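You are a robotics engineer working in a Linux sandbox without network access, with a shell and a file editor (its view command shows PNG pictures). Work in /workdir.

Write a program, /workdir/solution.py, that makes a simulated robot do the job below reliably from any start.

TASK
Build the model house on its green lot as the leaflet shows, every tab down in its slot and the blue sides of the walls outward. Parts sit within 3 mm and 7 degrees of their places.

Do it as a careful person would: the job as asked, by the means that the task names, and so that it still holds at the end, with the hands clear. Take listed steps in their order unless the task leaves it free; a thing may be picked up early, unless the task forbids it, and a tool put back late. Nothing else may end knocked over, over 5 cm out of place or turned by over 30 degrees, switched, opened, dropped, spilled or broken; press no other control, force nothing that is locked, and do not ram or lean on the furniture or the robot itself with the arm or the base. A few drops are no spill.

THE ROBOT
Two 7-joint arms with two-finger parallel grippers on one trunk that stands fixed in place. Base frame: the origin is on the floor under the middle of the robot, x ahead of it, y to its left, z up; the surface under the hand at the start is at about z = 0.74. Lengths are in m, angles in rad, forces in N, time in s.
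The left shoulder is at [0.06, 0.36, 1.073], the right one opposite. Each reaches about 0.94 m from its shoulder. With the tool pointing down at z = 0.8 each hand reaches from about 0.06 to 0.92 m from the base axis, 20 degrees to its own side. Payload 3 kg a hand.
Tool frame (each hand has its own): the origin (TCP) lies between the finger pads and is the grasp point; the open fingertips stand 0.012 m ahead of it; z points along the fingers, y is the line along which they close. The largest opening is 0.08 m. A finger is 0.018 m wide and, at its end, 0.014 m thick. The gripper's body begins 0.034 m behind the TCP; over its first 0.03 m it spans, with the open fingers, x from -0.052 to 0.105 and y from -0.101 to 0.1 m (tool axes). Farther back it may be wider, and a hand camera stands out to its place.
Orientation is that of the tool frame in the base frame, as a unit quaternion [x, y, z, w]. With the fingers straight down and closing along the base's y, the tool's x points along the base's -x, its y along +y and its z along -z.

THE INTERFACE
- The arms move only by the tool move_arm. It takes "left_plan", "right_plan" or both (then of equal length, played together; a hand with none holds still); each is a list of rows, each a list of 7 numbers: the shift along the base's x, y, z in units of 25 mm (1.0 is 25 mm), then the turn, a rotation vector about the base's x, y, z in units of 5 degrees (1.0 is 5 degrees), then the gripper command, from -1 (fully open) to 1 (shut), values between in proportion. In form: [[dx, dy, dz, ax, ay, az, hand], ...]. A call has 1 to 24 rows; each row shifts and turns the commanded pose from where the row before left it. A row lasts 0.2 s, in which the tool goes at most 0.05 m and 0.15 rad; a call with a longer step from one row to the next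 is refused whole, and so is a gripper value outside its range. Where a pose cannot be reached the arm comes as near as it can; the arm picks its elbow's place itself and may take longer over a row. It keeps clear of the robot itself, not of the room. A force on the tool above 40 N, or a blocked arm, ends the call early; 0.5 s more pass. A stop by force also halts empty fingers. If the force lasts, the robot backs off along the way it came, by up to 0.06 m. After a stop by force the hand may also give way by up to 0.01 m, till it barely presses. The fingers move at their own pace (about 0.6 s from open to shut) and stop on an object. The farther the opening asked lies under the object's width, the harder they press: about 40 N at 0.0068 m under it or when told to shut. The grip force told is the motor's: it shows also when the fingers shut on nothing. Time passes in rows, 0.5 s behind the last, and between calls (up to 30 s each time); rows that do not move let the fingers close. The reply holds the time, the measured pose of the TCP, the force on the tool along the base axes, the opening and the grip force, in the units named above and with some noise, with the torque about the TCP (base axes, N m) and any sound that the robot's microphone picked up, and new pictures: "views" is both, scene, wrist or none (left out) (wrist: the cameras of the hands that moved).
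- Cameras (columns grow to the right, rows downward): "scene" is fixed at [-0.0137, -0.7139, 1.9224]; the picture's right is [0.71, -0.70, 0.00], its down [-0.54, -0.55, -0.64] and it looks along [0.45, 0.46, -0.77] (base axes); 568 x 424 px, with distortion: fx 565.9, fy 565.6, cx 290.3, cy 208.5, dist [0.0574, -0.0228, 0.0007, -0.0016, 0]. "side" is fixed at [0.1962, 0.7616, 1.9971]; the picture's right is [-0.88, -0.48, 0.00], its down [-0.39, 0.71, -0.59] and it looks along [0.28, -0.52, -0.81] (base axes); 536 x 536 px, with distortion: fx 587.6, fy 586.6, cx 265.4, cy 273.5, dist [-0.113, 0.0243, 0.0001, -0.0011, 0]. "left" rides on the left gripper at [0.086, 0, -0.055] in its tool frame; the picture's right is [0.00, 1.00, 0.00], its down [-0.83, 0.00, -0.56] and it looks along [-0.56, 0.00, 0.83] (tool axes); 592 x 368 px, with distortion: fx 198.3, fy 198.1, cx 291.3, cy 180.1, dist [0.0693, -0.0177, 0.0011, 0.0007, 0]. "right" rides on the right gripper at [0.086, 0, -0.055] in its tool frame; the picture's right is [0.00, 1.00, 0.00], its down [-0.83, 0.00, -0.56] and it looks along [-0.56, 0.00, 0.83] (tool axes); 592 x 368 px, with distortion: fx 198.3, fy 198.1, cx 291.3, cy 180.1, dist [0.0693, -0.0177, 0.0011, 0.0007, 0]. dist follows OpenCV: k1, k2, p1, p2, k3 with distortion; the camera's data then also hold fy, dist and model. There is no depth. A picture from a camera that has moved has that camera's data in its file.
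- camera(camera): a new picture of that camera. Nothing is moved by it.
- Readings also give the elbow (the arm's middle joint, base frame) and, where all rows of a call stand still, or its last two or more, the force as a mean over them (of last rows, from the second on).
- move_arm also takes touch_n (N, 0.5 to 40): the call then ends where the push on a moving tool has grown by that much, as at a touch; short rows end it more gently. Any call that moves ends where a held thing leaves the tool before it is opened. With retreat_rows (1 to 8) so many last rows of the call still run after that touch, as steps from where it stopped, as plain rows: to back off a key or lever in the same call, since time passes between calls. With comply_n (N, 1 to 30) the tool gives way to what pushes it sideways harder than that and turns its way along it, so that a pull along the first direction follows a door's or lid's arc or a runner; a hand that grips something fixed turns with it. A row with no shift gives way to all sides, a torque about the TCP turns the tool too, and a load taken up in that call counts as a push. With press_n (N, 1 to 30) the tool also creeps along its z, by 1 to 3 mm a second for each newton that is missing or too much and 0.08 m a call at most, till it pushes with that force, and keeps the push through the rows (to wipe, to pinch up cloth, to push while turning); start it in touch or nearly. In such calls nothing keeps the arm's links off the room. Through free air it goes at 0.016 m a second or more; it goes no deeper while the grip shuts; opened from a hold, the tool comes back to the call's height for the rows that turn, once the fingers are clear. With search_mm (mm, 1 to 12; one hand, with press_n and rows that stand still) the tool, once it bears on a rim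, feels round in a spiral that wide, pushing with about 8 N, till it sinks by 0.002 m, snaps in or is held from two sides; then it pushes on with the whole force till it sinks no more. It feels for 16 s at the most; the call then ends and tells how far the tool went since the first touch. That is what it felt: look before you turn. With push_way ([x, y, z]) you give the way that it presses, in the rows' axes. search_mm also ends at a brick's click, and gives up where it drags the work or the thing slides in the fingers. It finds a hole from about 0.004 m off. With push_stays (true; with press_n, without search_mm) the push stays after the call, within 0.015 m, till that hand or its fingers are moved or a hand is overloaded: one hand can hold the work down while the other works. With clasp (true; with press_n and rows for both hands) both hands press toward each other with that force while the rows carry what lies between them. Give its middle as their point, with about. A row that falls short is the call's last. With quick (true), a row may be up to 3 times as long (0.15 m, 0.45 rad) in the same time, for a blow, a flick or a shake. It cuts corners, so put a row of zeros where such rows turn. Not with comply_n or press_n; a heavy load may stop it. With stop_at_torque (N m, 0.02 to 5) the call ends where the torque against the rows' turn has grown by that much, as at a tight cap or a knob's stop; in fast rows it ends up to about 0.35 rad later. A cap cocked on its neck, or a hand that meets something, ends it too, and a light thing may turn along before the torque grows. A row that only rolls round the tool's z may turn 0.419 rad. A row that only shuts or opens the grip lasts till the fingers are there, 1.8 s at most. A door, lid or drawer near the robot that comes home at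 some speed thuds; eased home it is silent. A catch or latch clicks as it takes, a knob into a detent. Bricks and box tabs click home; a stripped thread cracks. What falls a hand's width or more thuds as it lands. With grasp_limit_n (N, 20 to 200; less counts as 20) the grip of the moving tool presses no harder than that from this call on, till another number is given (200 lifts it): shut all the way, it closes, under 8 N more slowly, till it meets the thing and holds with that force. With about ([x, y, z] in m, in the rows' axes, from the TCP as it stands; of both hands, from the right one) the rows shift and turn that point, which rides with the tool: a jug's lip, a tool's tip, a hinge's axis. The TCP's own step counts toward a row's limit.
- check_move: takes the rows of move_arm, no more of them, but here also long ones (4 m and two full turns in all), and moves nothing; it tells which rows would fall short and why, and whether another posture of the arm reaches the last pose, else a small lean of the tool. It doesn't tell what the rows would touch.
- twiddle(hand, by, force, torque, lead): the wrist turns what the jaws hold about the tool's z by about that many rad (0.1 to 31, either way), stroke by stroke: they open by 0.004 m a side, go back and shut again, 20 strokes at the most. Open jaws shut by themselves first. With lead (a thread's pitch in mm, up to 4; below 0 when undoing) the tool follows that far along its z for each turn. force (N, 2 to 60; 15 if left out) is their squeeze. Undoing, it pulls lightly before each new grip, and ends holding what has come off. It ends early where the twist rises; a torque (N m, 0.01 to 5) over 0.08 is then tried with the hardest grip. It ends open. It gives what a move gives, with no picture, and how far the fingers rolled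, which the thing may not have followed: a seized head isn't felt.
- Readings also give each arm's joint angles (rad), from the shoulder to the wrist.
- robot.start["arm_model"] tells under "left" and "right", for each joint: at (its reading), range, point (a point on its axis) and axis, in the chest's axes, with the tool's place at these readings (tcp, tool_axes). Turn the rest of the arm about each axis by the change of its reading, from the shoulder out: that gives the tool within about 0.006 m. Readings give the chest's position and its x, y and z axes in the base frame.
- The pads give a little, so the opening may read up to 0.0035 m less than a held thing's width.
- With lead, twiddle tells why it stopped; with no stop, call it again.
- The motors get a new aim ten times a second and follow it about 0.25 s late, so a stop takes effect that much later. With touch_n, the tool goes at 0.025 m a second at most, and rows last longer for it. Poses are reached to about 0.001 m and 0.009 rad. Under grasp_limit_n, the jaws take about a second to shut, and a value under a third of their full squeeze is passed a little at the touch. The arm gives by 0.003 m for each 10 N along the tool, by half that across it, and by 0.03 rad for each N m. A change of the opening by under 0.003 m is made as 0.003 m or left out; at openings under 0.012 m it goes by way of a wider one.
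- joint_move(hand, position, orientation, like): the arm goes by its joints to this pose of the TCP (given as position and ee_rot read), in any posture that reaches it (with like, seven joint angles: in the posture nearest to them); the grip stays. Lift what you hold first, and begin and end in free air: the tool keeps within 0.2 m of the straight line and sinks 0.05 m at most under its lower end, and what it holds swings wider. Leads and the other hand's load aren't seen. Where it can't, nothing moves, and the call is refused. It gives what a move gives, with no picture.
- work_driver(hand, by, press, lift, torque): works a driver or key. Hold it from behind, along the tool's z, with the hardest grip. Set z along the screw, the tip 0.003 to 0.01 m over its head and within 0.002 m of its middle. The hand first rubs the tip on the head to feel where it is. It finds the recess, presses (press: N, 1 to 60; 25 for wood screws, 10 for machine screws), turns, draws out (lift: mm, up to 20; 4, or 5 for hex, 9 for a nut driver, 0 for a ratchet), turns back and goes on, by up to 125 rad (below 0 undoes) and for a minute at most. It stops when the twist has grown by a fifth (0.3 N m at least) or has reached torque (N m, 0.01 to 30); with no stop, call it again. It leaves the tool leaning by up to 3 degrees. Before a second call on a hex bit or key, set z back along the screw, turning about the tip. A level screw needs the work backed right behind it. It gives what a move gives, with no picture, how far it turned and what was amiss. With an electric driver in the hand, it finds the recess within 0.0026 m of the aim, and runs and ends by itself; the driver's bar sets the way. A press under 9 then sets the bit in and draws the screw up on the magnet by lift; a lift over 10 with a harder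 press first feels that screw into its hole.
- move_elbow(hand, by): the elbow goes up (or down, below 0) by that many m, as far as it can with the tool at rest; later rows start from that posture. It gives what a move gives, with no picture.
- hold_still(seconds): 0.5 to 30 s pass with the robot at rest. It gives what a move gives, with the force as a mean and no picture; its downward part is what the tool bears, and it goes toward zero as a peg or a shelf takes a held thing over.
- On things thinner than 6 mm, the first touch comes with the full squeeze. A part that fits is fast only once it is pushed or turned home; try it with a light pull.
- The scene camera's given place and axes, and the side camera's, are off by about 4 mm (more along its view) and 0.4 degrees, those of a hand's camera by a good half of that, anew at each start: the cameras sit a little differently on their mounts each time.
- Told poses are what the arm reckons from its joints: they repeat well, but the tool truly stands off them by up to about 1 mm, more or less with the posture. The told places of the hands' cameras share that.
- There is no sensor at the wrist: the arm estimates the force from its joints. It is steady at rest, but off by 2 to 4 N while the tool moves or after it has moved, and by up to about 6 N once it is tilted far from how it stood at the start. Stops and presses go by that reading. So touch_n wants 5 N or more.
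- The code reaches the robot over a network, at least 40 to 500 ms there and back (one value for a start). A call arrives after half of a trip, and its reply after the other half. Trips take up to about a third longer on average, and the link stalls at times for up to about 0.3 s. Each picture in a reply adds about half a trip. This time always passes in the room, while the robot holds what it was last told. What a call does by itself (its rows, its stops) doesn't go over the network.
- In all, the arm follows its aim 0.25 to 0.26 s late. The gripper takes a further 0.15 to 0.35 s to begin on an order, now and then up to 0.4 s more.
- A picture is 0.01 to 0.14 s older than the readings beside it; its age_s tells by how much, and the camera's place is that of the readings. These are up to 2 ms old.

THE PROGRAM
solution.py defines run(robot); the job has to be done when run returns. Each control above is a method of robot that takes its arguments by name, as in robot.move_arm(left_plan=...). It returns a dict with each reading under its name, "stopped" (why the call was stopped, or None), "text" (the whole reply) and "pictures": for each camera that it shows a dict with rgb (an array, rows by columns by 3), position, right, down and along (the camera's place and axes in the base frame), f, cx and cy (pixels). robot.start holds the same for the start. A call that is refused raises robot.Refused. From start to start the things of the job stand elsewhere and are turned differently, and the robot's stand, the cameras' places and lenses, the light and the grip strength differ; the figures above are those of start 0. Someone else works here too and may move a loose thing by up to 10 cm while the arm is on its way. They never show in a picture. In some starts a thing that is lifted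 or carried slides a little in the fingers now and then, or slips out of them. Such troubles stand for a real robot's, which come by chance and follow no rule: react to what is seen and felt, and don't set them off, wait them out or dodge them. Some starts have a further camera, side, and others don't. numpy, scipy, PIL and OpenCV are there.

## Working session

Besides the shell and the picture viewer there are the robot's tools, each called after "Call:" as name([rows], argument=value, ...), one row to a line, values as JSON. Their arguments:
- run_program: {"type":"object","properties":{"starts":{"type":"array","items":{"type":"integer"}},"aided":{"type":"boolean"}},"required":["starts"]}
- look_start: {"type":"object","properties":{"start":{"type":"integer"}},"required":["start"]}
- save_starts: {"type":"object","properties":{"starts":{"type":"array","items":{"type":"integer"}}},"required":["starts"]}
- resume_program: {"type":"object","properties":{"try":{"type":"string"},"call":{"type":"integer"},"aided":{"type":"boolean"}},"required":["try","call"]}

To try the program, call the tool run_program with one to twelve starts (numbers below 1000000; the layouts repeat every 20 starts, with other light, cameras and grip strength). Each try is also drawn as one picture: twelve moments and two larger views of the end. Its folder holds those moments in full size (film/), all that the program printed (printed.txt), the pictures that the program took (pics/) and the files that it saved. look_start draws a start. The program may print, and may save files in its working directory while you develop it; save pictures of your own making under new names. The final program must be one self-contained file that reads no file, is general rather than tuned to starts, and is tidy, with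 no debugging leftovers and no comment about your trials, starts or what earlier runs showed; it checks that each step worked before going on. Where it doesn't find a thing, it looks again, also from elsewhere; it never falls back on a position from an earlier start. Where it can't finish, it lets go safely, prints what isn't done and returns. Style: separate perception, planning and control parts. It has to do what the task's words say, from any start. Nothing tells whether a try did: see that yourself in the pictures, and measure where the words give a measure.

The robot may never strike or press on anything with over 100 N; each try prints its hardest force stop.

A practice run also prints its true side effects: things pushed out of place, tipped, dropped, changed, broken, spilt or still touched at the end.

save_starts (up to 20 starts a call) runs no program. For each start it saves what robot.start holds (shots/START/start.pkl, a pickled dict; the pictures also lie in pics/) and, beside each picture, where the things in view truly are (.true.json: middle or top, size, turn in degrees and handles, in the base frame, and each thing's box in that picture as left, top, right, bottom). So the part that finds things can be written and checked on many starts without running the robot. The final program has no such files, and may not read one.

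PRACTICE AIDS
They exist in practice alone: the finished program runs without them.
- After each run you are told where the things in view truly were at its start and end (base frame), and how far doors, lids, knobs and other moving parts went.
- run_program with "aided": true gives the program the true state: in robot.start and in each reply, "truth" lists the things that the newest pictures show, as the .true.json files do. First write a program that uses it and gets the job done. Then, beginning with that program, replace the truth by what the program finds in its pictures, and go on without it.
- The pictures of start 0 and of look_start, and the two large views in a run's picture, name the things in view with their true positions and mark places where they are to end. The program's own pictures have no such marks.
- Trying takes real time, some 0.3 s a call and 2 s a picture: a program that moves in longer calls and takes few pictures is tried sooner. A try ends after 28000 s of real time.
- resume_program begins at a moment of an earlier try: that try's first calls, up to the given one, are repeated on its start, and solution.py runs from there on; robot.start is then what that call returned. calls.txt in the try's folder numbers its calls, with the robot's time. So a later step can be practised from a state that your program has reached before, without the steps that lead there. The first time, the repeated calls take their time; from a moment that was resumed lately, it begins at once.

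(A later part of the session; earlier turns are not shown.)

View /workdir/runs/031_start224/film.png

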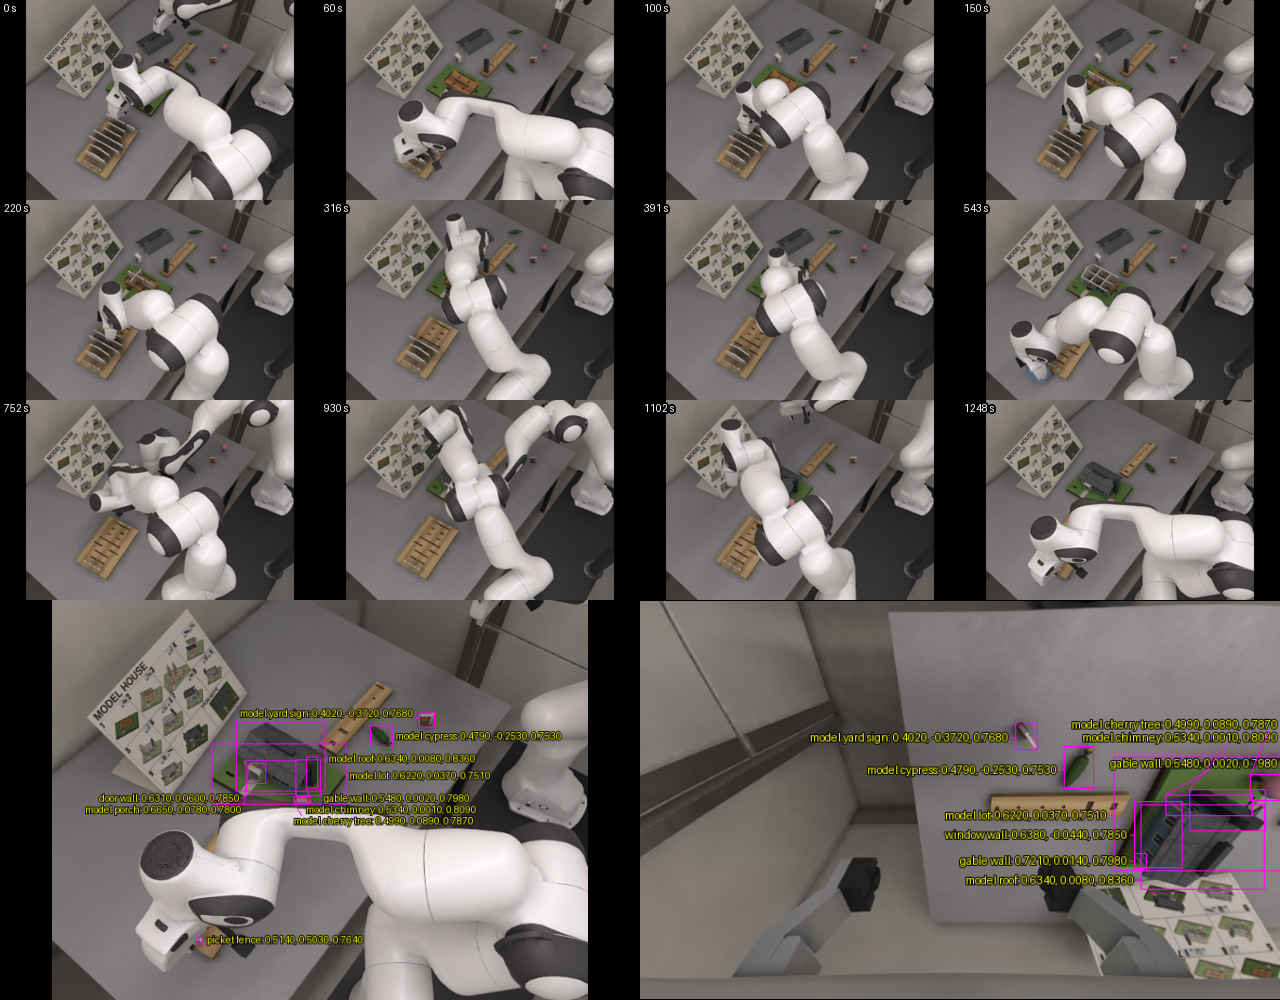

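View /workdir/runs/031_start228/film.png

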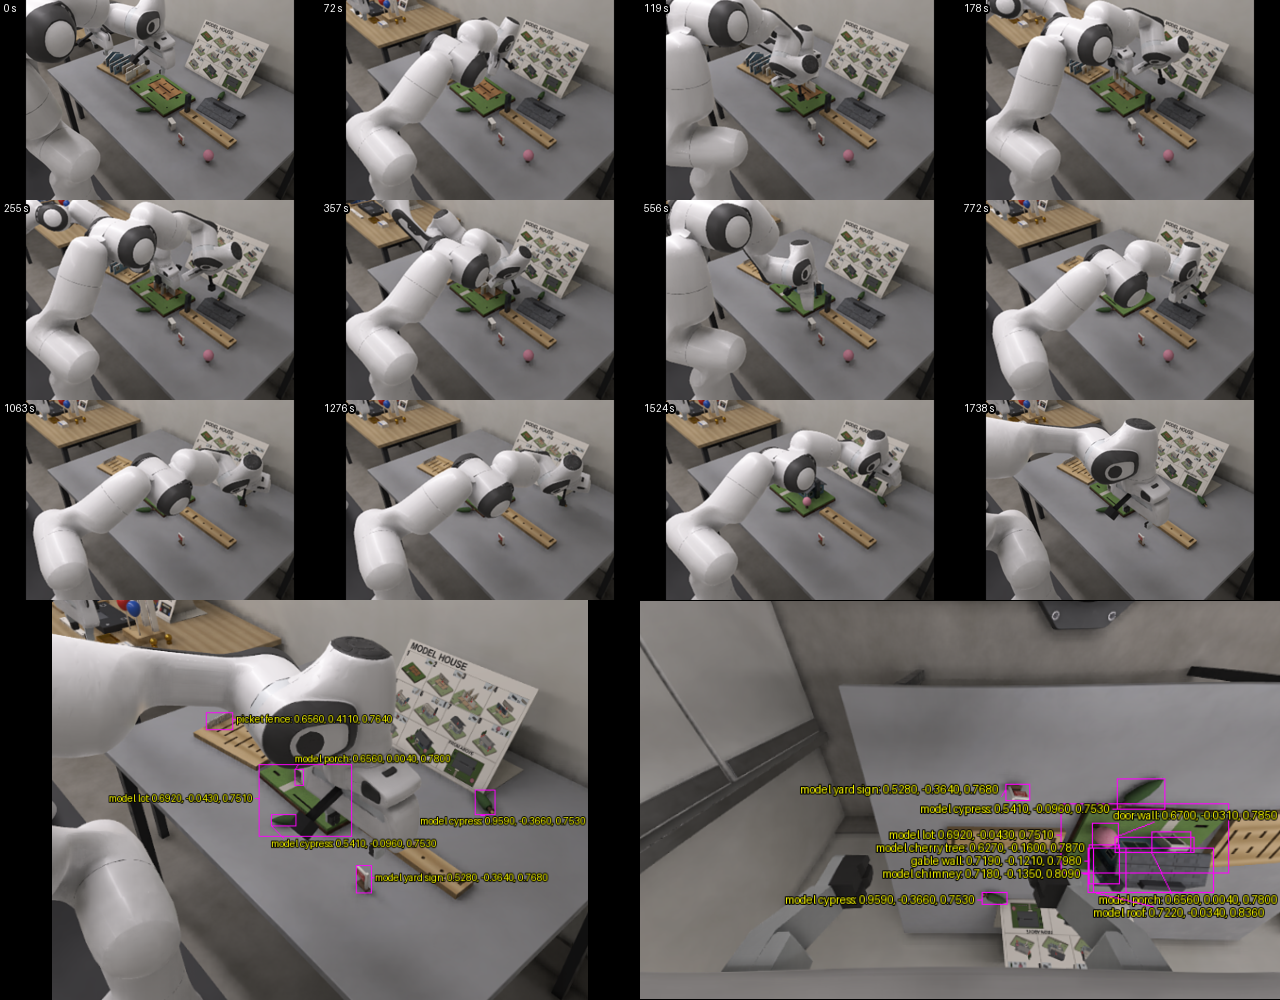

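```bash
cd /workdir; sed -n 1,430p src/d_planning.py
```

```text
# =============================================================================================
# Planning
# =============================================================================================

MARGINS = {FINGER: 0.8 * MM, PALM: 2.5 * MM, WRIST: 10 * MM, LIMB: 10 * MM}
WIDEST = 79 * MM
BACK_OFF = 45 * MM
ARM_BERTH = 12 * MM
LEEWAY = 1.8 * MM


class Setback(Exception):
    """Something did not go as planned; the step is taken up again from what is then seen."""


class Impasse(Exception):
    """The job cannot be taken any further."""


def likeness(poses, other, distance):
    """From 1 down to 0: how much each pose is like another, given the distance at which that fades."""
    return np.exp(-(((poses - other)[..., :3, :] / (0.6, 0.6, 0.6, distance)) ** 2).sum((-1, -2)))


class Arm:
    """Reach and shape of one arm, taken to work with its elbow up."""
    HAND_BALLS = np.array([(0, 85, -67), (0, -85, -67), (93, 0, -67), (0, 0, -134)]) * MM
    BALL_RADII = np.array([37, 37, 25, 88, 80, 68, 68, 68]) * MM

    def __init__(self, name, start):
        model = start['arm_model'][name]
        points, axes = np.array(model['point']), np.array(model['axis'])
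        hand = np.array(model['tcp']) - points[4]
        self.name, self.first_angles = name, np.array(model['at'])
        self.points, self.axes = start['chest position'] + points @ start['chest axes'], axes @ start['chest axes']
        self.shoulder = self.points[0]
        self.upper, self.fore = np.linalg.norm([points[3] - points[0], points[4] - points[3]], axis=1)
        self.kink = np.arccos(abs(unit(points[4] - points[3]) @ axes[4]))
        self.hand_length, self.wrist_offset = abs(hand @ axes[6]), np.linalg.norm(np.cross(hand, axes[6]))
        self.roll_middle = -np.mean(model['range'][6]) * (axes[6] @ model['tool_axes'][2])
        self.roll_limit = np.ptp(model['range'][6]) / 2
        self.side = np.sign(self.shoulder[1])
        self.parking = shift(0.36, 0.5 * self.side, 1.1) @ turn(EY, np.pi)
        self.parked = self.shape(self.parking, WIDEST)
        self.balked = []

    def links(self, positions, along):
        """Wrist, elbow and wrist angles with the tool at these positions, pointing along these directions."""
        heel = positions - self.hand_length * along
        forearm = unit(unit(heel - self.shoulder) - 0.6 * EZ)
        untwisted = np.cross(unit(np.cross(heel - self.shoulder, EZ)), along)
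        for _ in range(4):
            aslant = forearm - dot(forearm, along)[..., None] * along
            overbent = (dot(aslant, untwisted) < 0) & (dot(forearm, along) > 0.85)
            outward = unit(np.where(overbent[..., None], -aslant, aslant) + 0.03 * untwisted)
            wrist = heel - self.wrist_offset * outward
            stretch = np.linalg.norm(wrist - self.shoulder, axis=-1, keepdims=True)
            line = (wrist - self.shoulder) / stretch
            up = unit(EZ - line * line[..., 2:])
            rise, dip = [np.arccos(np.clip((a ** 2 + stretch ** 2 - b ** 2) / (2 * a * stretch), -1, 1))
                         for a, b in ((self.upper, self.fore), (self.fore, self.upper))]
            forearm = np.cos(dip + self.kink) * line - np.sin(dip + self.kink) * up
        hinge = np.cross(outward, along)
        return SimpleNamespace(
            wrist=wrist, elbow=self.shoulder + self.upper * (np.cos(rise) * line + np.sin(rise) * up), hinge=hinge,
            outward=outward, spare=self.upper + self.fore - stretch[..., 0],
            bend=np.arctan2(dot(forearm, outward), dot(forearm, along)),
            twist=np.arccos(np.clip(dot(np.cross(up, line), hinge), -1, 1)))

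    def links_at(self, angles):
        """Wrist, elbow and the wrist's hinge at these joint angles."""
        moved = [np.eye(4)]
        for point, axis, change in zip(self.points, self.axes, angles - self.first_angles):
            moved.append(moved[-1] @ shift(point) @ turn(axis, change) @ shift(-point))
        return SimpleNamespace(wrist=apply(moved[5], self.points[5]), elbow=apply(moved[3], self.points[3]),
                               hinge=moved[5][:3, :3] @ self.axes[5])

    def plain_posture(self, tool):
        """Joint angles like those at the start, with the whole arm turned toward the tool."""
        way, angles = tool[:3, 3] - self.shoulder, self.first_angles * (1, 1, 0, 1, 0, 1, 1)
        angles[0] = np.arctan2(way[1], way[0]) * self.axes[0, 2]
        return angles

    def roll(self, tools, links):
        """The last joint's angle from the middle of its range."""
        side = tools[..., :3, 0]
        angle = np.arctan2(-dot(side, links.hinge), -dot(side, links.outward))
        return (angle - self.roll_middle + np.pi) % (2 * np.pi) - np.pi

    def strain(self, tools):
        """How awkward these tool poses are for the arm, more so near those it balked at; infinite if out of reach."""
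        links = self.links(tools[..., :3, 3], tools[..., :3, 2])
        roll = np.abs(self.roll(tools, links)) / self.roll_limit
        way = links.wrist - self.shoulder
        inward = np.arctan2(-self.side * way[..., 1], way[..., 0])
        able = ((links.spare > 0.006) & (links.spare < 0.485) & (links.bend > -0.45) & (links.bend < 2.7)
                & (links.twist < np.where(links.bend > 0.15, 2.0, 0.5)) & (roll < 0.93)
                & (links.wrist[..., 0] > 0.2) & (inward < 64 * DEG))
        strain = (1.5 * np.exp(-np.abs(links.spare) / 0.015) + np.exp((links.spare - 0.46) / 0.04)
                  + np.exp((inward - 60 * DEG) / (7 * DEG))
                  + 2 * np.exp(-np.maximum(links.bend, 0) / 0.22) + 0.5 * links.twist ** 2
                  + 0.2 * roll ** 2 + 1.5 * roll ** 12)
        return np.where(able, strain + sum(2 * likeness(tools, goal, 0.07) for goal in self.balked), np.inf)

    def balk(self, goal):
        self.balked = [*self.balked[-5:], goal]

    def raised(self, tool, height):
        """The tool brought up to a height, leaning outward if it is out of reach there otherwise."""
        if height <= tool[2, 3]:
            return tool
        hinge = unit(np.cross(tool[:3, 3] - self.shoulder, EZ))
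        tools = np.array([nudge(tool, np.r_[0, 0, height - tool[2, 3], lean * DEG * hinge])
                          for lean in (0, 10, 20, 30)])
        return tools[np.isfinite(self.strain(tools)).argmax()]

    def sweep(self, start, goal):
        """Tool poses on a straight line, turning the way round that the last joint allows."""
        ends = np.array([start, goal])
        rolls = self.roll(ends, self.links(ends[:, :3, 3], ends[:, :3, 2])) + self.roll_middle
        swing = max(abs(rolls[1] - rolls[0]), angle_between(start, goal))
        count = int(max(distance_between(start, goal) / 0.02, swing / 0.14)) + 1
        share = np.arange(1, count + 1)[:, None] / count
        positions = start[:3, 3] + share * (goal[:3, 3] - start[:3, 3])
        veer = goal[:3, 2] - start[:3, 2]
        along = unit(start[:3, 2] + share * veer - 0.3 * share * (1 - share) * np.linalg.norm(veer) * EZ)
        links, angles = self.links(positions, along), rolls[0] + share * (rolls[1] - rolls[0])
        side = -np.cos(angles) * links.outward - np.sin(angles) * links.hinge
        tools = frames(np.cross(along, side), along, positions)
        return [tool for a, b in zip([start, *tools], tools) for tool in between(a, b, 0.025, 0.18)]

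    def spine(self, tools):
        """The middles of balls that roughly fill the hand and the forearm, for many tool poses."""
        links = self.links(tools[:, :3, 3], tools[:, :3, 2])
        forearm = links.wrist[:, None] + np.linspace(0, 1, 4)[:, None] * (links.elbow - links.wrist)[:, None]
        return np.concatenate([self.HAND_BALLS @ tools[:, :3, :3].transpose(0, 2, 1) + tools[:, None, :3, 3],
                               forearm], 1)

    def shape(self, tool, opening, angles=None):
        """The arm's parts with the tool at this pose, fingers first."""
        links = self.links(tool[:3, 3], tool[:3, 2]) if angles is None else self.links_at(angles)
        limbs = [Thing(LIMB, shift(far) @ bring(EZ, near - far))
                 for far, near in ((links.wrist, links.elbow), (links.elbow, self.shoulder))]
        return [*gripper(tool, opening), Thing(WRIST, shift(links.wrist) @ bring(EZ, links.hinge)), *limbs]


def gripper(tool, opening):
    return [*fingers(tool, opening), Thing(PALM, tool)]


def backed(tool, distance):
    return tool @ shift(0, 0, -distance)


def landmarks(kind, at):
    """A few points spread over a thing, for a camera to aim at."""
    return apply(at, kind.skin.point[:40].astype(float))


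class Obstacles:
    """Things to keep clear of, the table under them if one is given, and an arm to give a wider berth."""

    def __init__(self, things, table=None, arm=()):
        self.things, self.floor = [*things, *arm], table.height if table else -np.inf
        self.berths = np.repeat([0, ARM_BERTH], [len(things), len(arm)])
        self.middles = np.array([thing.middle for thing in self.things]).reshape(-1, 3)
        self.radii = np.array([thing.kind.body.radius for thing in self.things])

    def room(self, movers, plenty=6 * MM, enough=0):
        """The least clearance that the movers have beyond their margins, told between `enough` and `plenty`."""
        least = plenty
        for mover in movers:
            body, margin = mover.kind.body, MARGINS.get(mover.kind, 0)
            least = min(least, lowest(mover.kind, mover.pose) - self.floor - margin)
            rough = body.distance(apply(inverse(mover.pose), self.middles)) - self.radii - self.berths
            for k in np.flatnonzero(rough < least + margin):
                if least < enough:
                    return least
                thing, spare = self.things[k], margin + self.berths[k]
                within = max(least + spare, 0) + 0.1 * MM
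                least = min(least, gap(body, mover.pose, thing.kind.body, thing.pose, within) - spare)
        return least

    def hidden(self, points, eye):
        hidden = np.zeros(len(points), bool)
        way = points.mean(0) - eye
        nearest = eye + np.clip((self.middles - eye) @ way / (way @ way), 0, 1)[:, None] * way
        spread = np.linalg.norm(points - points.mean(0), axis=1).max()
        for k in np.flatnonzero(np.linalg.norm(self.middles - nearest, axis=1) < self.radii + spread):
            inward = inverse(self.things[k].pose)
            hidden |= self.things[k].kind.body.hides(apply(inward, points), apply(inward, eye), 1 * MM)
        return hidden


def arms_clear(one, other):
    """Whether two arms' shapes keep well apart, leaving aside how close their grippers come to each other."""
    return min(Obstacles(a[3:]).room(b[2:], 0.015) for a, b in ((one, other), (other, one))) >= 0.015


class Grasps:
    """Ways to hold a part: tool poses in its frame, the widths held, and what speaks against each."""

    # Points on the gripper's leading surfaces; the last column tells which finger they ride with.
    PROBES = np.array(
        [(x, y, -34, 0) for x in (-17, 17) for y in range(-100, 101, 10)]
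        + [(*corner, 0) for corner in box(17, 101, (-100, -100)) [::2] + box((-52, 110), 15, (-80, -48))]
        + [(x, side * y, z, side) for side in (-1, 1) for x in (-9, 9) for y, z in ((3, 12), (17, 12), (29, -22))],
        np.float32)

    def __init__(self, poses, widths, costs):
        self.poses, self.widths, self.costs = np.array(poses), np.array(widths), np.array(costs)

    def unlike(self, failed):
        """The same grasps, with those marked down that are like the failed ones."""
        return Grasps(self.poses, self.widths,
                      self.costs + sum(1.5 * likeness(self.poses, grasp, 12 * MM) for grasp in failed))

    def probes(self, tools, chosen):
        points = self.PROBES[:, :3] * np.float32(MM) + (
            self.widths[chosen, None] / 2 * self.PROBES[:, 3])[..., None].astype(np.float32) * EY.astype(np.float32)
        tools = tools.astype(np.float32)
        return points @ tools[:, :3, :3].transpose(0, 2, 1) + tools[:, None, :3, 3]


@lru_cache(None)
def grasps_of(kind):
    poses, widths, costs = [], [], []
    weight, angles = kind.skin.point.mean(0), np.arange(48)[:, None] * 7.5 * DEG
    holds = [*itertools.product(kind.grips, np.array([0, 4, 8, 10.8]) * MM, [0]),
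             *itertools.product(kind.tapers, np.array([0, 4]) * MM, [0.5])]
    for (point, axis, width), back, drawback in holds:
        point = np.array(point) * MM
        first = EY if abs(axis[2]) > 0.99 else unit(axis * axis[2] - EZ)
        along = np.cos(angles) * first + np.sin(angles) * np.cross(axis, first)
        lever = np.linalg.norm((point - weight) * (1, 1, 0.3))
        for tool in frames(axis, along, point - back * along):
            x, y, z = np.abs(apply(inverse(tool), kind.body.wire) - (0, 0, -70 * MM)).T
            if not ((x < 20 * MM) & (y < 103 * MM) & (z < 38 * MM)).any():
                poses += [tool, tool @ HALF_TURN[1]]
                widths += [width * MM] * 2
                costs += [lever / 0.025 + 0.8 * (back / 0.01) ** 2 + drawback] * 2
    return Grasps(poses, widths, costs)


@lru_cache(None)
def openings_of(kind, n):
    """The openings, widest first, with which the gripper gets on and off a part in its nth grasp."""
    grasp, width, itself = grasps_of(kind).poses[n], grasps_of(kind).widths[n], [Thing(kind, np.eye(4))]
    if Obstacles(fingers(grasp, width + 1.5 * MM)).room(itself, 1 * MM) < 0:
        return []
    return [opening for opening in np.clip([width + 16 * MM, width + 9 * MM], 14 * MM, WIDEST) if all(
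        Obstacles(itself).room(gripper(backed(grasp, back), opening), 1 * MM) >= 0 for back in (0, 0.012, 0.028))]


class Destination:
    """Poses in which a part may be let go, and what speaks against each.

    side, height: where the part comes in from
    blindness:    how much of it is hidden there along each of the sight lines
    twins:        further turns in which a part that is already held may take these poses
    """

    def __init__(self, seats, costs, side=np.zeros(3), height=25 * MM, blindness=np.zeros(len(SIGHT_LINES)),
                 twins=np.eye(4)[None]):
        self.seats, self.costs = np.array(seats), np.array(costs, float)
        self.side, self.height, self.blindness, self.twins = side, height, blindness, twins
        self.lead_in = side + height * EZ


def in_order(costs, tries=None):
    """Indices of the finite costs, cheapest first."""
    order = np.argsort(costs, axis=None)[:tries]
    return zip(*np.unravel_index(order[np.isfinite(costs.take(order))], costs.shape))


def cheapest(plans, among):
    """The cheapest of the first few plans, or None."""
    return min(itertools.islice(filter(None, plans), among), key=lambda plan: plan.cost, default=None)


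def is_novel(grasp, tried, limit):
    """Whether there is room for one more try, and this grasp is unlike the earlier ones."""
    return len(tried) < limit and not any(
        distance_between(grasp, other) < 6 * MM and angle_between(grasp, other) < 0.4 for other in tried)


def tightness(room):
    return 1.5 * (1 - room / (6 * MM)) ** 2


class Transfer:
    """Plans how one part gets from where it is to a destination: in one hand, or handed to the other.

    With a `squeeze`, the hand that takes the part may be that much short of room.
    """

    def __init__(self, world, arms, part, destination, failed_grasps, squeeze=0):
        self.world, self.arms, self.part, self.destination, self.squeeze = world, arms, part, destination, squeeze
        self.scene = Obstacles(world.known(part), world.table)
        self.scenes = {arm: Obstacles(world.known(part), world.table, other.parked)
                       for arm, other in zip(arms, arms[::-1])}
        self.relief = Relief(world.known(part), world.table)
        self.relief.heights = cv2.erode(self.relief.heights, np.ones((3, 3), np.uint8))
        self.grasps, self.rooms_at_seats = grasps_of(part.kind).unlike(failed_grasps), {}
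        for name in ('seat_costs', 'can_pick', 'best_place', 'offers'):
            setattr(self, name, lru_cache(None)(getattr(self, name)))

    def rough_costs(self, arm, at, grasps):
        """What speaks against each grasp with the part at this pose, by the quick tests alone."""
        tools = at @ grasps.poses
        costs = np.where(tools[:, 2, 2] < -0.4, 3.4 * (1 + tools[:, 2, 2]), np.inf)
        live = np.flatnonzero(np.isfinite(costs))
        costs[live] += arm.strain(tools[live])
        live = np.flatnonzero(np.isfinite(costs))
        points = grasps.probes(tools[live], live)
        costs[live[(points[..., 2] < self.relief.at(points) - 0.5 * MM - self.squeeze).any(1)]] = np.inf
        return costs

    def seat_costs(self, arm, grasps):
        """The same for each seat of the destination, where the hand's camera should see the part."""
        eyes = (grasps.poses @ CAMERA_ON_TOOL)[:, :3, 3] - self.part.kind.body.middle
        return np.array([self.rough_costs(arm, seat, grasps) + cost
                         + 6 * self.destination.blindness[(eyes @ (SIGHT_LINES @ seat[:3, :3]).T).argmax(1)]
                         for seat, cost in zip(self.destination.seats, self.destination.costs)])

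    def way_room(self, arm, tool, opening, aside, leeway=0):
        """The room for the hand at a tool pose, on its way back from there, and shifted aside; or None."""
        least = 6 * MM
        for at in (tool, backed(tool, 0.015), backed(tool, BACK_OFF), shift(aside) @ tool):
            if not np.isfinite(arm.strain(at)):
                return None
            least = min(least, self.scenes[arm].room(arm.shape(at, opening), enough=-leeway))
            if least < -leeway:
                return None
        return least

    def picking_costs(self, at):
        return np.array([self.rough_costs(arm, at, self.grasps) for arm in self.arms]) + self.grasps.costs

    def can_pick(self, arm, n):
        return self.picking(arm, n, self.part.pose)

    def picking(self, arm, n, at):
        grasp, width, plans = self.grasps.poses[n], self.grasps.widths[n], []
        for opening in openings_of(self.part.kind, n):
            room = self.way_room(arm, at @ grasp, opening, 0.03 * EZ, self.squeeze)
            if room is not None:
                plans.append(SimpleNamespace(arm=arm, grasp=grasp, width=width, opening=opening,
                                             cost=tightness(min(room, (opening - width) / 2))))
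        return cheapest(plans, 2)

    def can_place(self, arm, k, n):
        place = self.placing(arm, k, self.grasps.poses[n], self.grasps.widths[n])
        return place if place and openings_of(self.part.kind, n) else None

    def best_place(self, arm, n):
        return cheapest((self.can_place(arm, k, n) for k, in in_order(self.seat_costs(arm, self.grasps)[:, n], 24)), 1)

    def placing(self, arm, k, grasp, width, leeway=0):
        seat, opening = self.destination.seats[k], np.clip(width + 9 * MM, 14 * MM, WIDEST)
        case = arm, opening, leeway, np.rint(seat @ grasp * 1e4).astype(int).tobytes()
        if case not in self.rooms_at_seats:
            self.rooms_at_seats[case] = self.way_room(arm, seat @ grasp, opening, self.destination.lead_in, leeway)
        room = self.rooms_at_seats[case]
        return None if room is None else SimpleNamespace(seat=seat, index=k, opening=opening, cost=tightness(room))

    def direct(self):
        """A grasp with which one hand can both take the part and put it in its place."""
        costs = self.picking_costs(self.part.pose)[:, None] + [self.seat_costs(arm, self.grasps) for arm in self.arms]

        def plans():
            for a, k, n in in_order(costs, 40000):
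                pick = self.can_pick(self.arms[a], n)
                place = pick and self.can_place(self.arms[a], k, n)
                if place:
                    yield SimpleNamespace(pick=pick, cost=costs[a, k, n] + pick.cost + place.cost)

        return cheapest(plans(), 30)

    def by_handover(self, relay=False):
        """A grasp with which one hand can take the part and pass it to the other."""
        costs = self.picking_costs(self.part.pose)

        def plans():
            tried = [[], []]
            for a, n in in_order(costs, 3000):
                grasp = self.grasps.poses[n]
                pick = is_novel(grasp, tried[a], 6 if relay else 16) and self.can_pick(self.arms[a], n)
                if pick:
                    tried[a].append(grasp)
                    passing = self.handover(self.arms[a], grasp, pick.width, relay)
                    if passing:
                        yield SimpleNamespace(pick=pick, cost=costs[a, n] + pick.cost + passing.cost + 2.5)

        return cheapest(plans(), 2 if relay else 4)

    def pick(self):
        plans = [self.direct()]
        if not plans[0] or plans[0].cost > 7:
            plans.append(self.by_handover())
        plan = cheapest(plans, 2) or self.by_handover(relay=True)
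        return plan and plan.pick

    def place(self, arm, grasp, width):
        """The seat to which this arm can bring the part, held as it is."""
        twins = self.destination.twins
        costs = self.seat_costs(arm, Grasps(twins @ grasp, [width] * len(twins), [0] * len(twins)))

        def plans():
            for k, n in in_order(costs, 600):
                place = self.placing(arm, k, twins[n] @ grasp, width, LEEWAY)
                if place:
                    place.seat, place.cost = place.seat @ twins[n], place.cost + costs[k, n]
                    yield place

        return cheapest(plans(), 8)

    def handover(self, giver, grasp, width, relay=False):
        """Where the giver holds the part out and how the other takes it: to place it or, in a relay, pass it back."""
        taker = next(arm for arm in self.arms if arm is not giver)
        relative = inverse(grasp) @ self.grasps.poses
        costs = self.grasps.costs + 0.8 * (relative[:, 2, 2] - 0.1) ** 2
        if not relay:
            costs += self.seat_costs(taker, self.grasps).min(0)
        live = np.flatnonzero(np.isfinite(costs))
        points = self.grasps.probes(relative[live], live)
        for piece in gripper(np.eye(4), width):
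            distances = piece.kind.body.distance(apply(inverse(piece.pose), points.reshape(-1, 3)))
```

```bash
cd /workdir; sed -n 431,830p src/d_planning.py
```

```text
            costs[live[(distances.reshape(points.shape[:2]) < 3 * MM).any(1)]] = np.inf
        release = min(width + 9 * MM, WIDEST)
        holding = Obstacles(gripper(np.eye(4), width) + gripper(np.eye(4), release)[:2]
                            + gripper(shift(0, 0, -0.02), release) + gripper(shift(0, 0, -BACK_OFF), release))

        def plans():
            tried, useful = [], (n for n, in in_order(costs) if relay or self.best_place(taker, n))
            for n in itertools.islice(useful, 800):
                taking, taken_width = self.grasps.poses[n], self.grasps.widths[n]
                for opening in openings_of(self.part.kind, n)[:1] if is_novel(taking, tried, 16) else ():
                    room = min(holding.room(gripper(backed(relative[n], back), opening), 8 * MM)
                               for back in (0, 0.02, BACK_OFF)) - 2 * MM
                    if room < 0:
                        continue
                    tried.append(taking)
                    sequel = self.handover(taker, taking, taken_width) if relay else self.best_place(taker, n)
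                    meeting = sequel and self.meeting(giver, taker, relative[n], inverse(grasp), max(opening, release))
                    if meeting:
                        yield SimpleNamespace(giver_tool=meeting.tool, grasp=taking, width=taken_width, opening=opening,
                                              release=release,
                                              cost=costs[n] + tightness(room) + sequel.cost + meeting.cost)

        return cheapest(plans(), 2 if relay else 4)

    def aloft_costs(self, arm, tools):
        """What speaks against holding the tool in these poses in free air, and the arm's spine in each."""
        costs = arm.strain(tools) + np.where(np.isfinite(arm.strain(backed(tools, BACK_OFF))), 0, np.inf)
        spines = arm.spine(tools)
        low = (spines[..., 2] - arm.BALL_RADII < self.relief.at(spines) + 0.025).any(1)
        return np.where(low | (tools[:, 2, 2] > 0.2), np.inf, costs), spines

    def offers(self, giver):
        """The poses in which a hand can hold something out, low over the table: tools, costs and spines."""
        spots = np.array([(x, y, self.world.table.height + z) for x in (0.4, 0.5, 0.6)
                          for y in (-0.24, -0.12, 0, 0.12, 0.24) for z in (0.11, 0.15, 0.2, 0.27)])
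        tools = np.vstack([shift(spot) @ MEETING_TURNS for spot in spots])
        costs, spines = self.aloft_costs(giver, tools)
        costs += 10 * (tools[:, 2, 3] + self.relief.at(tools[:, :3, 3]) - 2 * self.world.table.height - 0.11)
        return [array[costs < 4] for array in (tools, costs, spines)]

    def meeting(self, giver, taker, relative, load, opening):
        """A pose for the giver's tool in which both arms are at ease."""
        tools, costs, spines = self.offers(giver)
        takers_costs, takers_spines = self.aloft_costs(taker, tools @ relative)
        apart = np.linalg.norm(spines[:, 3:, None] - takers_spines[:, None, 4:], axis=3).min((1, 2))
        costs = np.where(apart > 0.17, costs + takers_costs, np.inf)
        for k, in in_order(costs, 40):
            tool, taking = tools[k], tools[k] @ relative
            movers = [*giver.shape(tool, opening), *taker.shape(taking, opening), Thing(self.part.kind, tool @ load)]
            if self.scene.room(movers, 0.02, 0.02) >= 0.02 and all(
                    arms_clear(giver.shape(backed(tool, a), opening), taker.shape(backed(taking, b), opening))
                    for a, b in ((0, 0), (BACK_OFF, 0), (0, BACK_OFF))):
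                return SimpleNamespace(tool=tool, cost=costs[k])
        return None

    def ease(self, at):
        """How easy the part would be to take in this pose, by a sample of the grasps; 0 if none has room."""
        likely = list(in_order(self.picking_costs(at)))
        stride = len(likely) // 60 + 1
        return np.log1p(stride * sum(bool(self.picking(self.arms[a], n, at)) for a, n in likely[::stride]))

    def shove(self, gain):
        """How the fingertips can push a part that is hemmed in or too far away, to `gain` that much ease."""
        part, table, others = self.part, self.world.table, Obstacles(self.world.known(self.part))
        least = min(others.room([Thing(part.kind, shift(2 * MM * EZ) @ part.pose)]), 0) - 0.5 * MM
        ways = [spin[:3, 0] for spin in ANY_TURN]
        ways += [(base.pose @ spin)[:3, 0] for base in table.bases for spin in ANY_TURN[::6]]
        strokes = np.array([length * way for length in (0.03, 0.06, 0.1) for way in ways])
        prospects = [np.isfinite(self.picking_costs(shift(stroke) @ part.pose)).sum(1).max() for stroke in strokes]
        wanted, efforts = self.ease(part.pose) + gain, 20 * np.linalg.norm(strokes, axis=1)
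        heights = lowest(part.kind, part.pose) + np.array([2, 6, 12, 18, 24, 30, 37]) * MM

        def plans():
            for k, in in_order(efforts - 2 * np.log1p(prospects)):
                slid = between(part.pose, shift(strokes[k]) @ part.pose, 0.01, 1)
                if table.inset(apply(slid[-1], part.kind.body.middle)) > min(0.1, table.inset(part.middle)) and all(
                        others.room([Thing(part.kind, shift(2 * MM * EZ) @ at)]) >= least for at in slid):
                    ease = self.ease(slid[-1])
                    plan = ease >= wanted and cheapest(self.pushers(strokes[k], np.array([0, -8, 8]) * MM, heights), 12)
                    if plan:
                        plan.outcome, plan.cost = slid[-1], plan.cost + efforts[k] - 2 * min(ease, 6)
                        yield plan

        return cheapest(plans(), 8)

    def righting(self):
        """How the fingertips can hook behind the rim of a part that leans in its slot, and push it upright."""
        at, (length, _, height) = self.part.pose, self.part.kind.body.high
        stroke = -1.3 * height * at[:3, 2] * (1, 1, 0)
        offsets, heights = np.linspace(-1, 1, 5) * (length + 5 * MM), at[2, 3] + np.arange(height / 2, height, 1.5 * MM)
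        plan = np.linalg.norm(stroke) > 4 * MM and cheapest(self.pushers(stroke, offsets, heights), 300)
        if plan:
            plan.outcome = pose(bring(at[:3, 2], EZ)[:3, :3] @ at[:3, :3], at[:3, 3])
        return plan

    def pushers(self, stroke, offsets, heights):
        """Tool poses behind the part, so far off its middle and so high, for shut fingers to push it this way."""
        kind, way, itself = self.part.kind, unit(stroke), Obstacles([self.part])
        points, across = apply(self.part.pose, np.vstack([kind.skin.point, kind.body.wire])), np.cross(EZ, way)

        def free_run(tool):
            return min(FINGER.body.free_run(apply(inverse(finger.pose), points), way @ finger.pose[:3, :3])
                       for finger in fingers(tool, 0))

        for offset, stance, height in itertools.product(offsets, PUSHING_STANCES, heights):
            touching = frames(-across, -EZ, points.mean(0) + offset * across) @ stance
            touching[2, 3] += height - lowest(FINGER, touching)
            if np.isinf(free_run(shift(0, 0, 2 * MM) @ touching)):
                continue
            touching = shift(free_run(touching) * way) @ touching
            drawback = (0.5 * abs(offset) / offsets.max() + 20 * (height - heights.min())
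                        + 0.6 * angle_between(stance, np.eye(4)) + np.isinf(free_run(shift(0, 0, 4 * MM) @ touching)))
            for stand_off, twin in itertools.product((6 * MM, 2.5 * MM), HALF_TURN):
                tool, sweep = shift(-stand_off * way) @ touching @ twin, stroke + stand_off * way
                if self.scene.room(gripper(tool, 0), 0) < 0 or any(
                        itself.room(gripper(backed(tool, back), 0), 0) < 0 for back in (0, 0.02)):
                    continue
                for arm in self.arms:
                    rooms = list(itertools.takewhile(lambda room: room is not None, (
                        self.way_room(arm, shift(share * sweep) @ tool, 0, 0.03 * EZ) for share in (0, 0.5, 1))))
                    if len(rooms) == 3:
                        yield SimpleNamespace(arm=arm, tool=tool, stroke=sweep,
                                              cost=arm.strain(tool) + tightness(min(*rooms, stand_off)) + drawback)


PUSHING_STANCES = [*(turn(EY, lean * DEG) for lean in (0, -20, -40)),
                   *(turn(EX, lean * DEG) @ turn(EZ, 90 * DEG) for lean in (0, -30, 30))]
MEETING_TURNS = np.array([bring(EZ, way) @ spin for way in sphere_points(60) if way[2] < 0.2 for spin in ANY_TURN[::2]])


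def seat_on_lot(world, part, step):
    """The destination of one step of the leaflet."""
    kind, at, side = step
    seat, stops, side = world.lot.pose @ at, [np.eye(4), *kind.leans], world.lot.pose[:3, :2] @ side * 14 * MM
    scene, heights = Obstacles(world.known(part)), np.arange(22, 130, 4) * MM
    height = next((height for height in heights
                   if scene.room([Thing(kind, shift(side + height * EZ) @ seat)], 9 * MM) >= 8 * MM), heights[-1])
    points = landmarks(kind, shift(side + 0.024 * EZ) @ seat)
    return Destination([seat @ stop @ twin for stop in stops for twin in kind.twins],
                       np.repeat(1.5 * np.arange(len(stops)), len(kind.twins)), side, height,
                       np.array([scene.hidden(points, points.mean(0) + 0.11 * way).mean() for way in SIGHT_LINES]))


def wobble(kind, rest):
    """What speaks against leaving a thing in this orientation: how easily it topples, and how far."""
    corners, weight = apply(rest, kind.body.corners), apply(rest, kind.skin.point.mean(0))
    heights = [apply(other, kind.skin.point.mean(0))[2] - lowest(kind, other) for other in (rest, *kind.rests)]
    foot = corners[corners[:, 2] < corners[:, 2].min() + 0.5 * MM] - weight
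    lean = np.arctan2(max(min((foot @ spin[:3, 0]).max() for spin in ANY_TURN), 0), heights[0])
    return (heights[0] - min(heights)) / (8 * MM) * np.exp(-lean / (4 * DEG))


def free_spots(world, part, count):
    """Points of the bare table near a part but away from everything else and from the edges, and their costs."""
    table = world.table
    spots = table.grid((table.low[0] + 0.09, table.low[1] + 0.15), (0.76, table.high[1] - 0.15), 0.05).reshape(-1, 3)
    free = np.min([thing.kind.body.distance(apply(inverse(thing.pose), spots + 0.005 * EZ))
                   for thing in world.known(part)], 0) - part.kind.body.radius
    costs = np.linalg.norm((spots - part.middle)[:, :2], axis=1) + 5 * np.exp(-free / 0.03)
    chosen = np.argsort(costs)[:count]
    return spots[chosen], costs[chosen]


def over_free_ground(world, arm, part):
    """Tool poses, best first, from which a part can be lowered onto the bare table however it hangs in the fingers."""
    spots, costs = free_spots(world, part, 30)
    lows = np.array([shift(spot) @ spin @ turn(EY, np.pi) for spot in spots for spin in ANY_TURN[::3]])
    highs = shift(0, 0, 2 * part.kind.body.radius) @ lows
    return [highs[k] for k, in in_order(np.repeat(costs, 8) + 0.2 * (arm.strain(lows) + arm.strain(highs)), 8)]


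def ground_poses(world, part, count, *stances):
    """Poses in which a part could be left on the bare table, and their costs."""
    kind, (spots, costs) = part.kind, free_spots(world, part, count)
    poses, drawbacks = [], []
    for rest in [*(nearest_rest(kind, rest, part.pose) for rest in kind.rests), *stances]:
        lying = (np.array(ANY_TURN[::3]) @ shift(-apply(rest, kind.body.middle) * (1, 1, 0) - lowest(kind, rest) * EZ)
                 @ rest)
        poses += [shift(spot) @ at for spot in spots for at in lying]
        drawbacks += [np.repeat(costs, len(lying)) + wobble(kind, rest)]
    return np.array(poses), np.concatenate(drawbacks)


def best_destination(kind, poses, costs, count):
    chosen = [k for k, in in_order(costs, count)]
    return Destination(poses[chosen], costs[chosen], twins=kind.twins[::1 + len(kind.twins) // 12]) if chosen else None


def free_ground(world, part, count):
    """Anywhere out of the way, if it can be lying much as it does now."""
    poses, costs = ground_poses(world, part, 6, pose(part.pose[:3, :3]))
    return best_destination(part.kind, poses, costs + 2 * np.linalg.norm(poses[:, 2, :3] - part.pose[2, :3], axis=1),
                            count)


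def staging_ground(onward):
    """Places on the table from which one hand can make this transfer."""
    poses, costs = ground_poses(onward.world, onward.part, 30)
    grasps, onward_costs = onward.grasps, []
    for arm in onward.arms:
        placing = onward.seat_costs(arm, grasps).min(0) + grasps.costs
        usable = list(itertools.islice((n for n, in in_order(placing) if onward.best_place(arm, n)), 100))
        if usable:
            some = Grasps(grasps.poses[usable], grasps.widths[usable], placing[usable])
            onward_costs.append([(onward.rough_costs(arm, at, some) + some.costs).min() for at in poses])
    return best_destination(onward.part.kind, poses, costs + np.min(onward_costs, 0), 80) if onward_costs else None


class Approach:
    """The last stretch of a part's way into its slot; it follows the lot wherever that is seen to be."""

    def __init__(self, world, part, seat, destination):
        self.world, self.part, self.on_lot = world, part, inverse(world.lot.pose) @ seat
        self.side, self.height = destination.side, destination.height
        self.hover = shift(self.side) @ seat @ shift(0, 0, self.height)
        self.leaning = self.on_lot[2, 2] < np.cos(2 * DEG)

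    @property
    def seat(self):
        return nearest_twin(self.part.kind, self.world.lot.pose @ self.on_lot, self.part.pose)

    @property
    def offset(self):
        """Where the part is, in the axes of its seat."""
        return (inverse(self.seat) @ self.part.pose)[:3, 3]

    def at(self, rise, aside=0):
        return shift(aside * self.side) @ self.seat @ shift(0, 0, rise)


def is_skimming(table, part, tool):
    """Whether fingers at this pose nearly touch the ground, and yet get hold of no more than a rim of the part."""
    x, _, z = apply(inverse(tool) @ part.pose, part.kind.body.wire).T
    clearance = lowest(FINGER, tool) - table.support(tool[:3, 3])
    return tool[2, 2] < -0.9 and clearance < 3.5 * MM and (z[np.abs(x) < 9 * MM] > 4.5 * MM).all()


def burdens(world, part):
    """The other parts that would be carried along or upset if this one were lifted."""
    return [other for other in world.known(part) if other in world.parts and any(
        gap(part.kind.body, shift(0, 0, lift) @ part.pose, other.kind.body, other.pose) < -1.5 * MM
        for lift in (0.006, 0.012, 0.025, 0.04))]


def plan_press(world, arms, part):
    """A tool pose in which the shut fingertips rest on top of a part, toward its higher end."""
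    crest = apply(part.pose, part.kind.body.corners[part.kind.body.corners[:, 2] > part.kind.body.high[2] - 1 * MM])
    top = crest.mean(0) + min(np.ptp(crest[:, 2]) / (6 * MM), 0.5) * (crest[crest[:, 2].argmax()] - crest.mean(0))
    tools = np.array([shift(top) @ spin @ turn(EY, np.pi + lean) @ shift(18 * MM * np.sin(lean), 0, -12 * MM)
                      for lean in np.array([0, -15, 15, -28, 28]) * DEG for spin in ANY_TURN])
    costs = np.array([arm.strain(tools) + arm.strain(shift(0.02 * EZ) @ tools) / 2 + 15 * (1 + tools[:, 2, 2])
                      for arm in arms])

    def plans():
        for a, k in in_order(costs):
            scene = Obstacles(world.known(part), world.table, arms[1 - a].parked)
            room = min(scene.room(arms[a].shape(shift(rise * EZ) @ tools[k], 0)) for rise in (-6 * MM, 0.02))
            if room >= 0:
                yield SimpleNamespace(arm=arms[a], tool=tools[k], cost=costs[a, k] + tightness(room))

    return cheapest(plans(), 10)


def separation(a, b):
    return distance_between(a, b) + 0.15 * angle_between(a, b)


class Router:
    """Finds a clear way for an arm between two tool poses; load is the held part, posed in the tool's frame.

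    A route is two lists of legs, each leg a list of tool poses; between the two the fingers change their opening.
    """

    def __init__(self, arm, load, scene, start, goal, openings):
        self.arm, self.load, self.scene, self.ends, self.openings = arm, load, scene, (start, goal), openings
        self.end_rooms = [scene.room(self.movers(end, opening), 0.01, -1) for end, opening in zip(self.ends, openings)]

    def movers(self, tool, opening):
        return self.arm.shape(tool, opening) + ([Thing(self.load.kind, tool @ self.load.pose)] if self.load else [])

    def clear(self, tools, opening, wanted):
        return all(self.scene.room(self.movers(tool, opening), max(wanted, 0), wanted) >= wanted for tool in tools)

    def slacks(self, wanted):
        """The room asked for near each end: about what is wanted, or what the end itself has."""
        return np.minimum(self.end_rooms, wanted) - 2 * MM

    def plan(self):
        """The roomiest kind of route that there is, or None."""
        cruises = (0.012, 0.004) if self.load else (0.022, 0.006)
        routes = (self.overhead(wanted, self.slacks(beside)) for beside in (7 * MM, 2 * MM) for wanted in cruises)
        return (separation(*self.ends) < 0.08 and self.winding(0) or next(filter(None, routes), None)
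                or self.winding(600))

    def overhead(self, wanted, slacks):
        """The lowest way back and up, across, then down and in."""
        def legs(*stops):
            return [between(a, b, 0.01, 0.1) for a, b in zip(stops, stops[1:]) if distance_between(a, b) > 1e-6]

        (start, goal), (opening, new_opening), arm = self.ends, self.openings, self.arm
        feet = [[end] + [backed(end, back) for back in (0.05, 0.1) if np.isfinite(arm.strain(backed(end, back)))]
                for end in self.ends]
        far, strained = np.linalg.norm((goal - start)[:2, 3]) > 0.05, np.isinf(arm.strain(start))
        bottom = max(min(start[2, 3], goal[2, 3]), self.scene.floor + (0.12 if far and not self.load else 0))
        for first, last in [self.ends] if self.load else itertools.product(*feet):
            for height in np.arange(bottom, self.scene.floor + 0.42, 0.02):
                up, over = arm.raised(first, height), arm.raised(last, height)
                across = [up, *arm.sweep(up, over)]
                if (np.isfinite(arm.strain(np.array(across[len(across) // 4 * strained:]))).all()
                        and self.clear(across[::-1], new_opening, wanted)):
                    out, down = legs(start, first, up), legs(over, last, goal)
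                    if (self.clear(sum(out, []), opening, slacks[0])
                            and self.clear(sum(down, []), new_opening, slacks[1])):
                        return out, [across[1:], *down]
                    break
        return None

    def winding(self, tries):
        """A straight way, or else one found by growing a tree of free steps from each end."""
        slacks = self.slacks(2 * MM)
        early = self.clear(self.ends[:1], self.openings[1], slacks[0])
        opening = self.openings[1 if early else 0]

        def fits(tool):
            apart = np.array([separation(tool, end) for end in self.ends])
            wanted = min(0.01, *(slacks + 0.15 * apart))
            return (apart.min() < 0.03 or np.isfinite(self.arm.strain(tool))) and self.clear([tool], opening, wanted)

        def steps(a, b):
            return list(itertools.takewhile(fits, between(a, b, 0.008, 0.06)))

        def joins(a, b):
            return all(map(fits, between(a, b, 0.008, 0.06)))

        def grow(tree, target):
            branch = min(tree, key=lambda corners: separation(corners[-1], target))
            tree.append(branch + steps(branch[-1], target)[-1:])
            return tree[-1]

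        rng, trees = np.random.default_rng(0), [[[end]] for end in self.ends]
        corners = list(self.ends) if joins(*self.ends) else None
        for side in np.arange(tries) % 2:
            if corners:
                break
            root = trees[side][rng.integers(len(trees[side]))][-1]
            stray = (rng.normal(size=6) * (1, 1, 1, 4, 4, 4) + (0, 0, 0.5, 0, 0, 0)) * rng.choice([0.02, 0.05, 0.12])
            near = grow(trees[side], nudge(root, stray))
            far = grow(trees[1 - side], near[-1])
            if separation(near[-1], far[-1]) < 1e-5:
                corners = (near + far[-2::-1])[::1 - 2 * side]
        if not corners:
            return None
        legs, k = [], 0
        while k < len(corners) - 1:
            k = next((n for n in range(len(corners) - 1, k + 1, -1) if joins(corners[k], corners[n])), k + 1)
            legs.append([corners[k]])
        return ([], legs) if early else (legs, [])


def camera_tool(position, yaw, pitch):
    """The tool pose that puts the camera here, heading along yaw and pitched this far up from straight down."""
    axes = np.array([[0, 1, 0], [1, 0, 0], [0, 0, -1.0]]).T
    return shift(position) @ turn(EZ, yaw) @ turn(EY, -pitch) @ pose(axes) @ inverse(CAMERA_ON_TOOL)


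@lru_cache(None)
def sight_poses():
    """Lines of sight onto the origin, and tool poses with the camera at the origin that look along them."""
    lines, tools, askew = [], [], []
    for azimuth, elevation, aside in itertools.product(np.arange(0, 360, 15) * DEG,
                                                       np.array([24, 36, 48, 60, 74]) * DEG,
                                                       (-28 * DEG, 0, 28 * DEG)):
        lines.append(np.r_[np.cos(elevation) * np.array([np.cos(azimuth), np.sin(azimuth)]), -np.sin(elevation)])
        tools.append(camera_tool(np.zeros(3), azimuth + aside, 104 * DEG - elevation))
        askew.append(abs(aside))
    return np.array(lines), np.array(tools), np.array(askew)


def plan_view(arm, start, points, distance, scene, screens, avoid=(), elevation=50, room=0.025, along=None):
    """A tool pose from which the camera sees these points, unlike the lines to avoid and much `along` an axis."""
    lines, tools, askew = [np.concatenate([array] * 3) for array in sight_poses()]
    ranges = np.repeat(distance * np.array([1, 1.18, 1.4]), len(lines) // 3)
    eyes = points.mean(0) - ranges[:, None] * lines
    tools[:, :3, 3] += eyes
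    costs = (arm.strain(tools) + askew + 2 * (ranges / distance - 1)
             + (np.arcsin(-lines[:, 2]) / DEG - elevation) ** 2 / 900
             + np.linalg.norm(tools[:, :3, 3] - start[:3, 3], axis=1)
             + 0.1 * (3 - (tools * start)[:, :3, :3].sum((1, 2))))
    for line in avoid:
        costs += 3 * np.exp(-(np.arccos(np.clip(lines @ line, -1, 1)) / (35 * DEG)) ** 2)
    if along is not None:
        costs += 6 * np.maximum(0.7 - np.abs(lines @ along), 0)

    def plans():
        for k, in in_order(costs, 600):
            if scene.room(arm.shape(tools[k], WIDEST), room, room) >= room:
                yield SimpleNamespace(arm=arm, tool=tools[k],
                                      cost=costs[k] + 5 * screens.hidden(points, eyes[k]).mean())

    return cheapest(plans(), 30)
```

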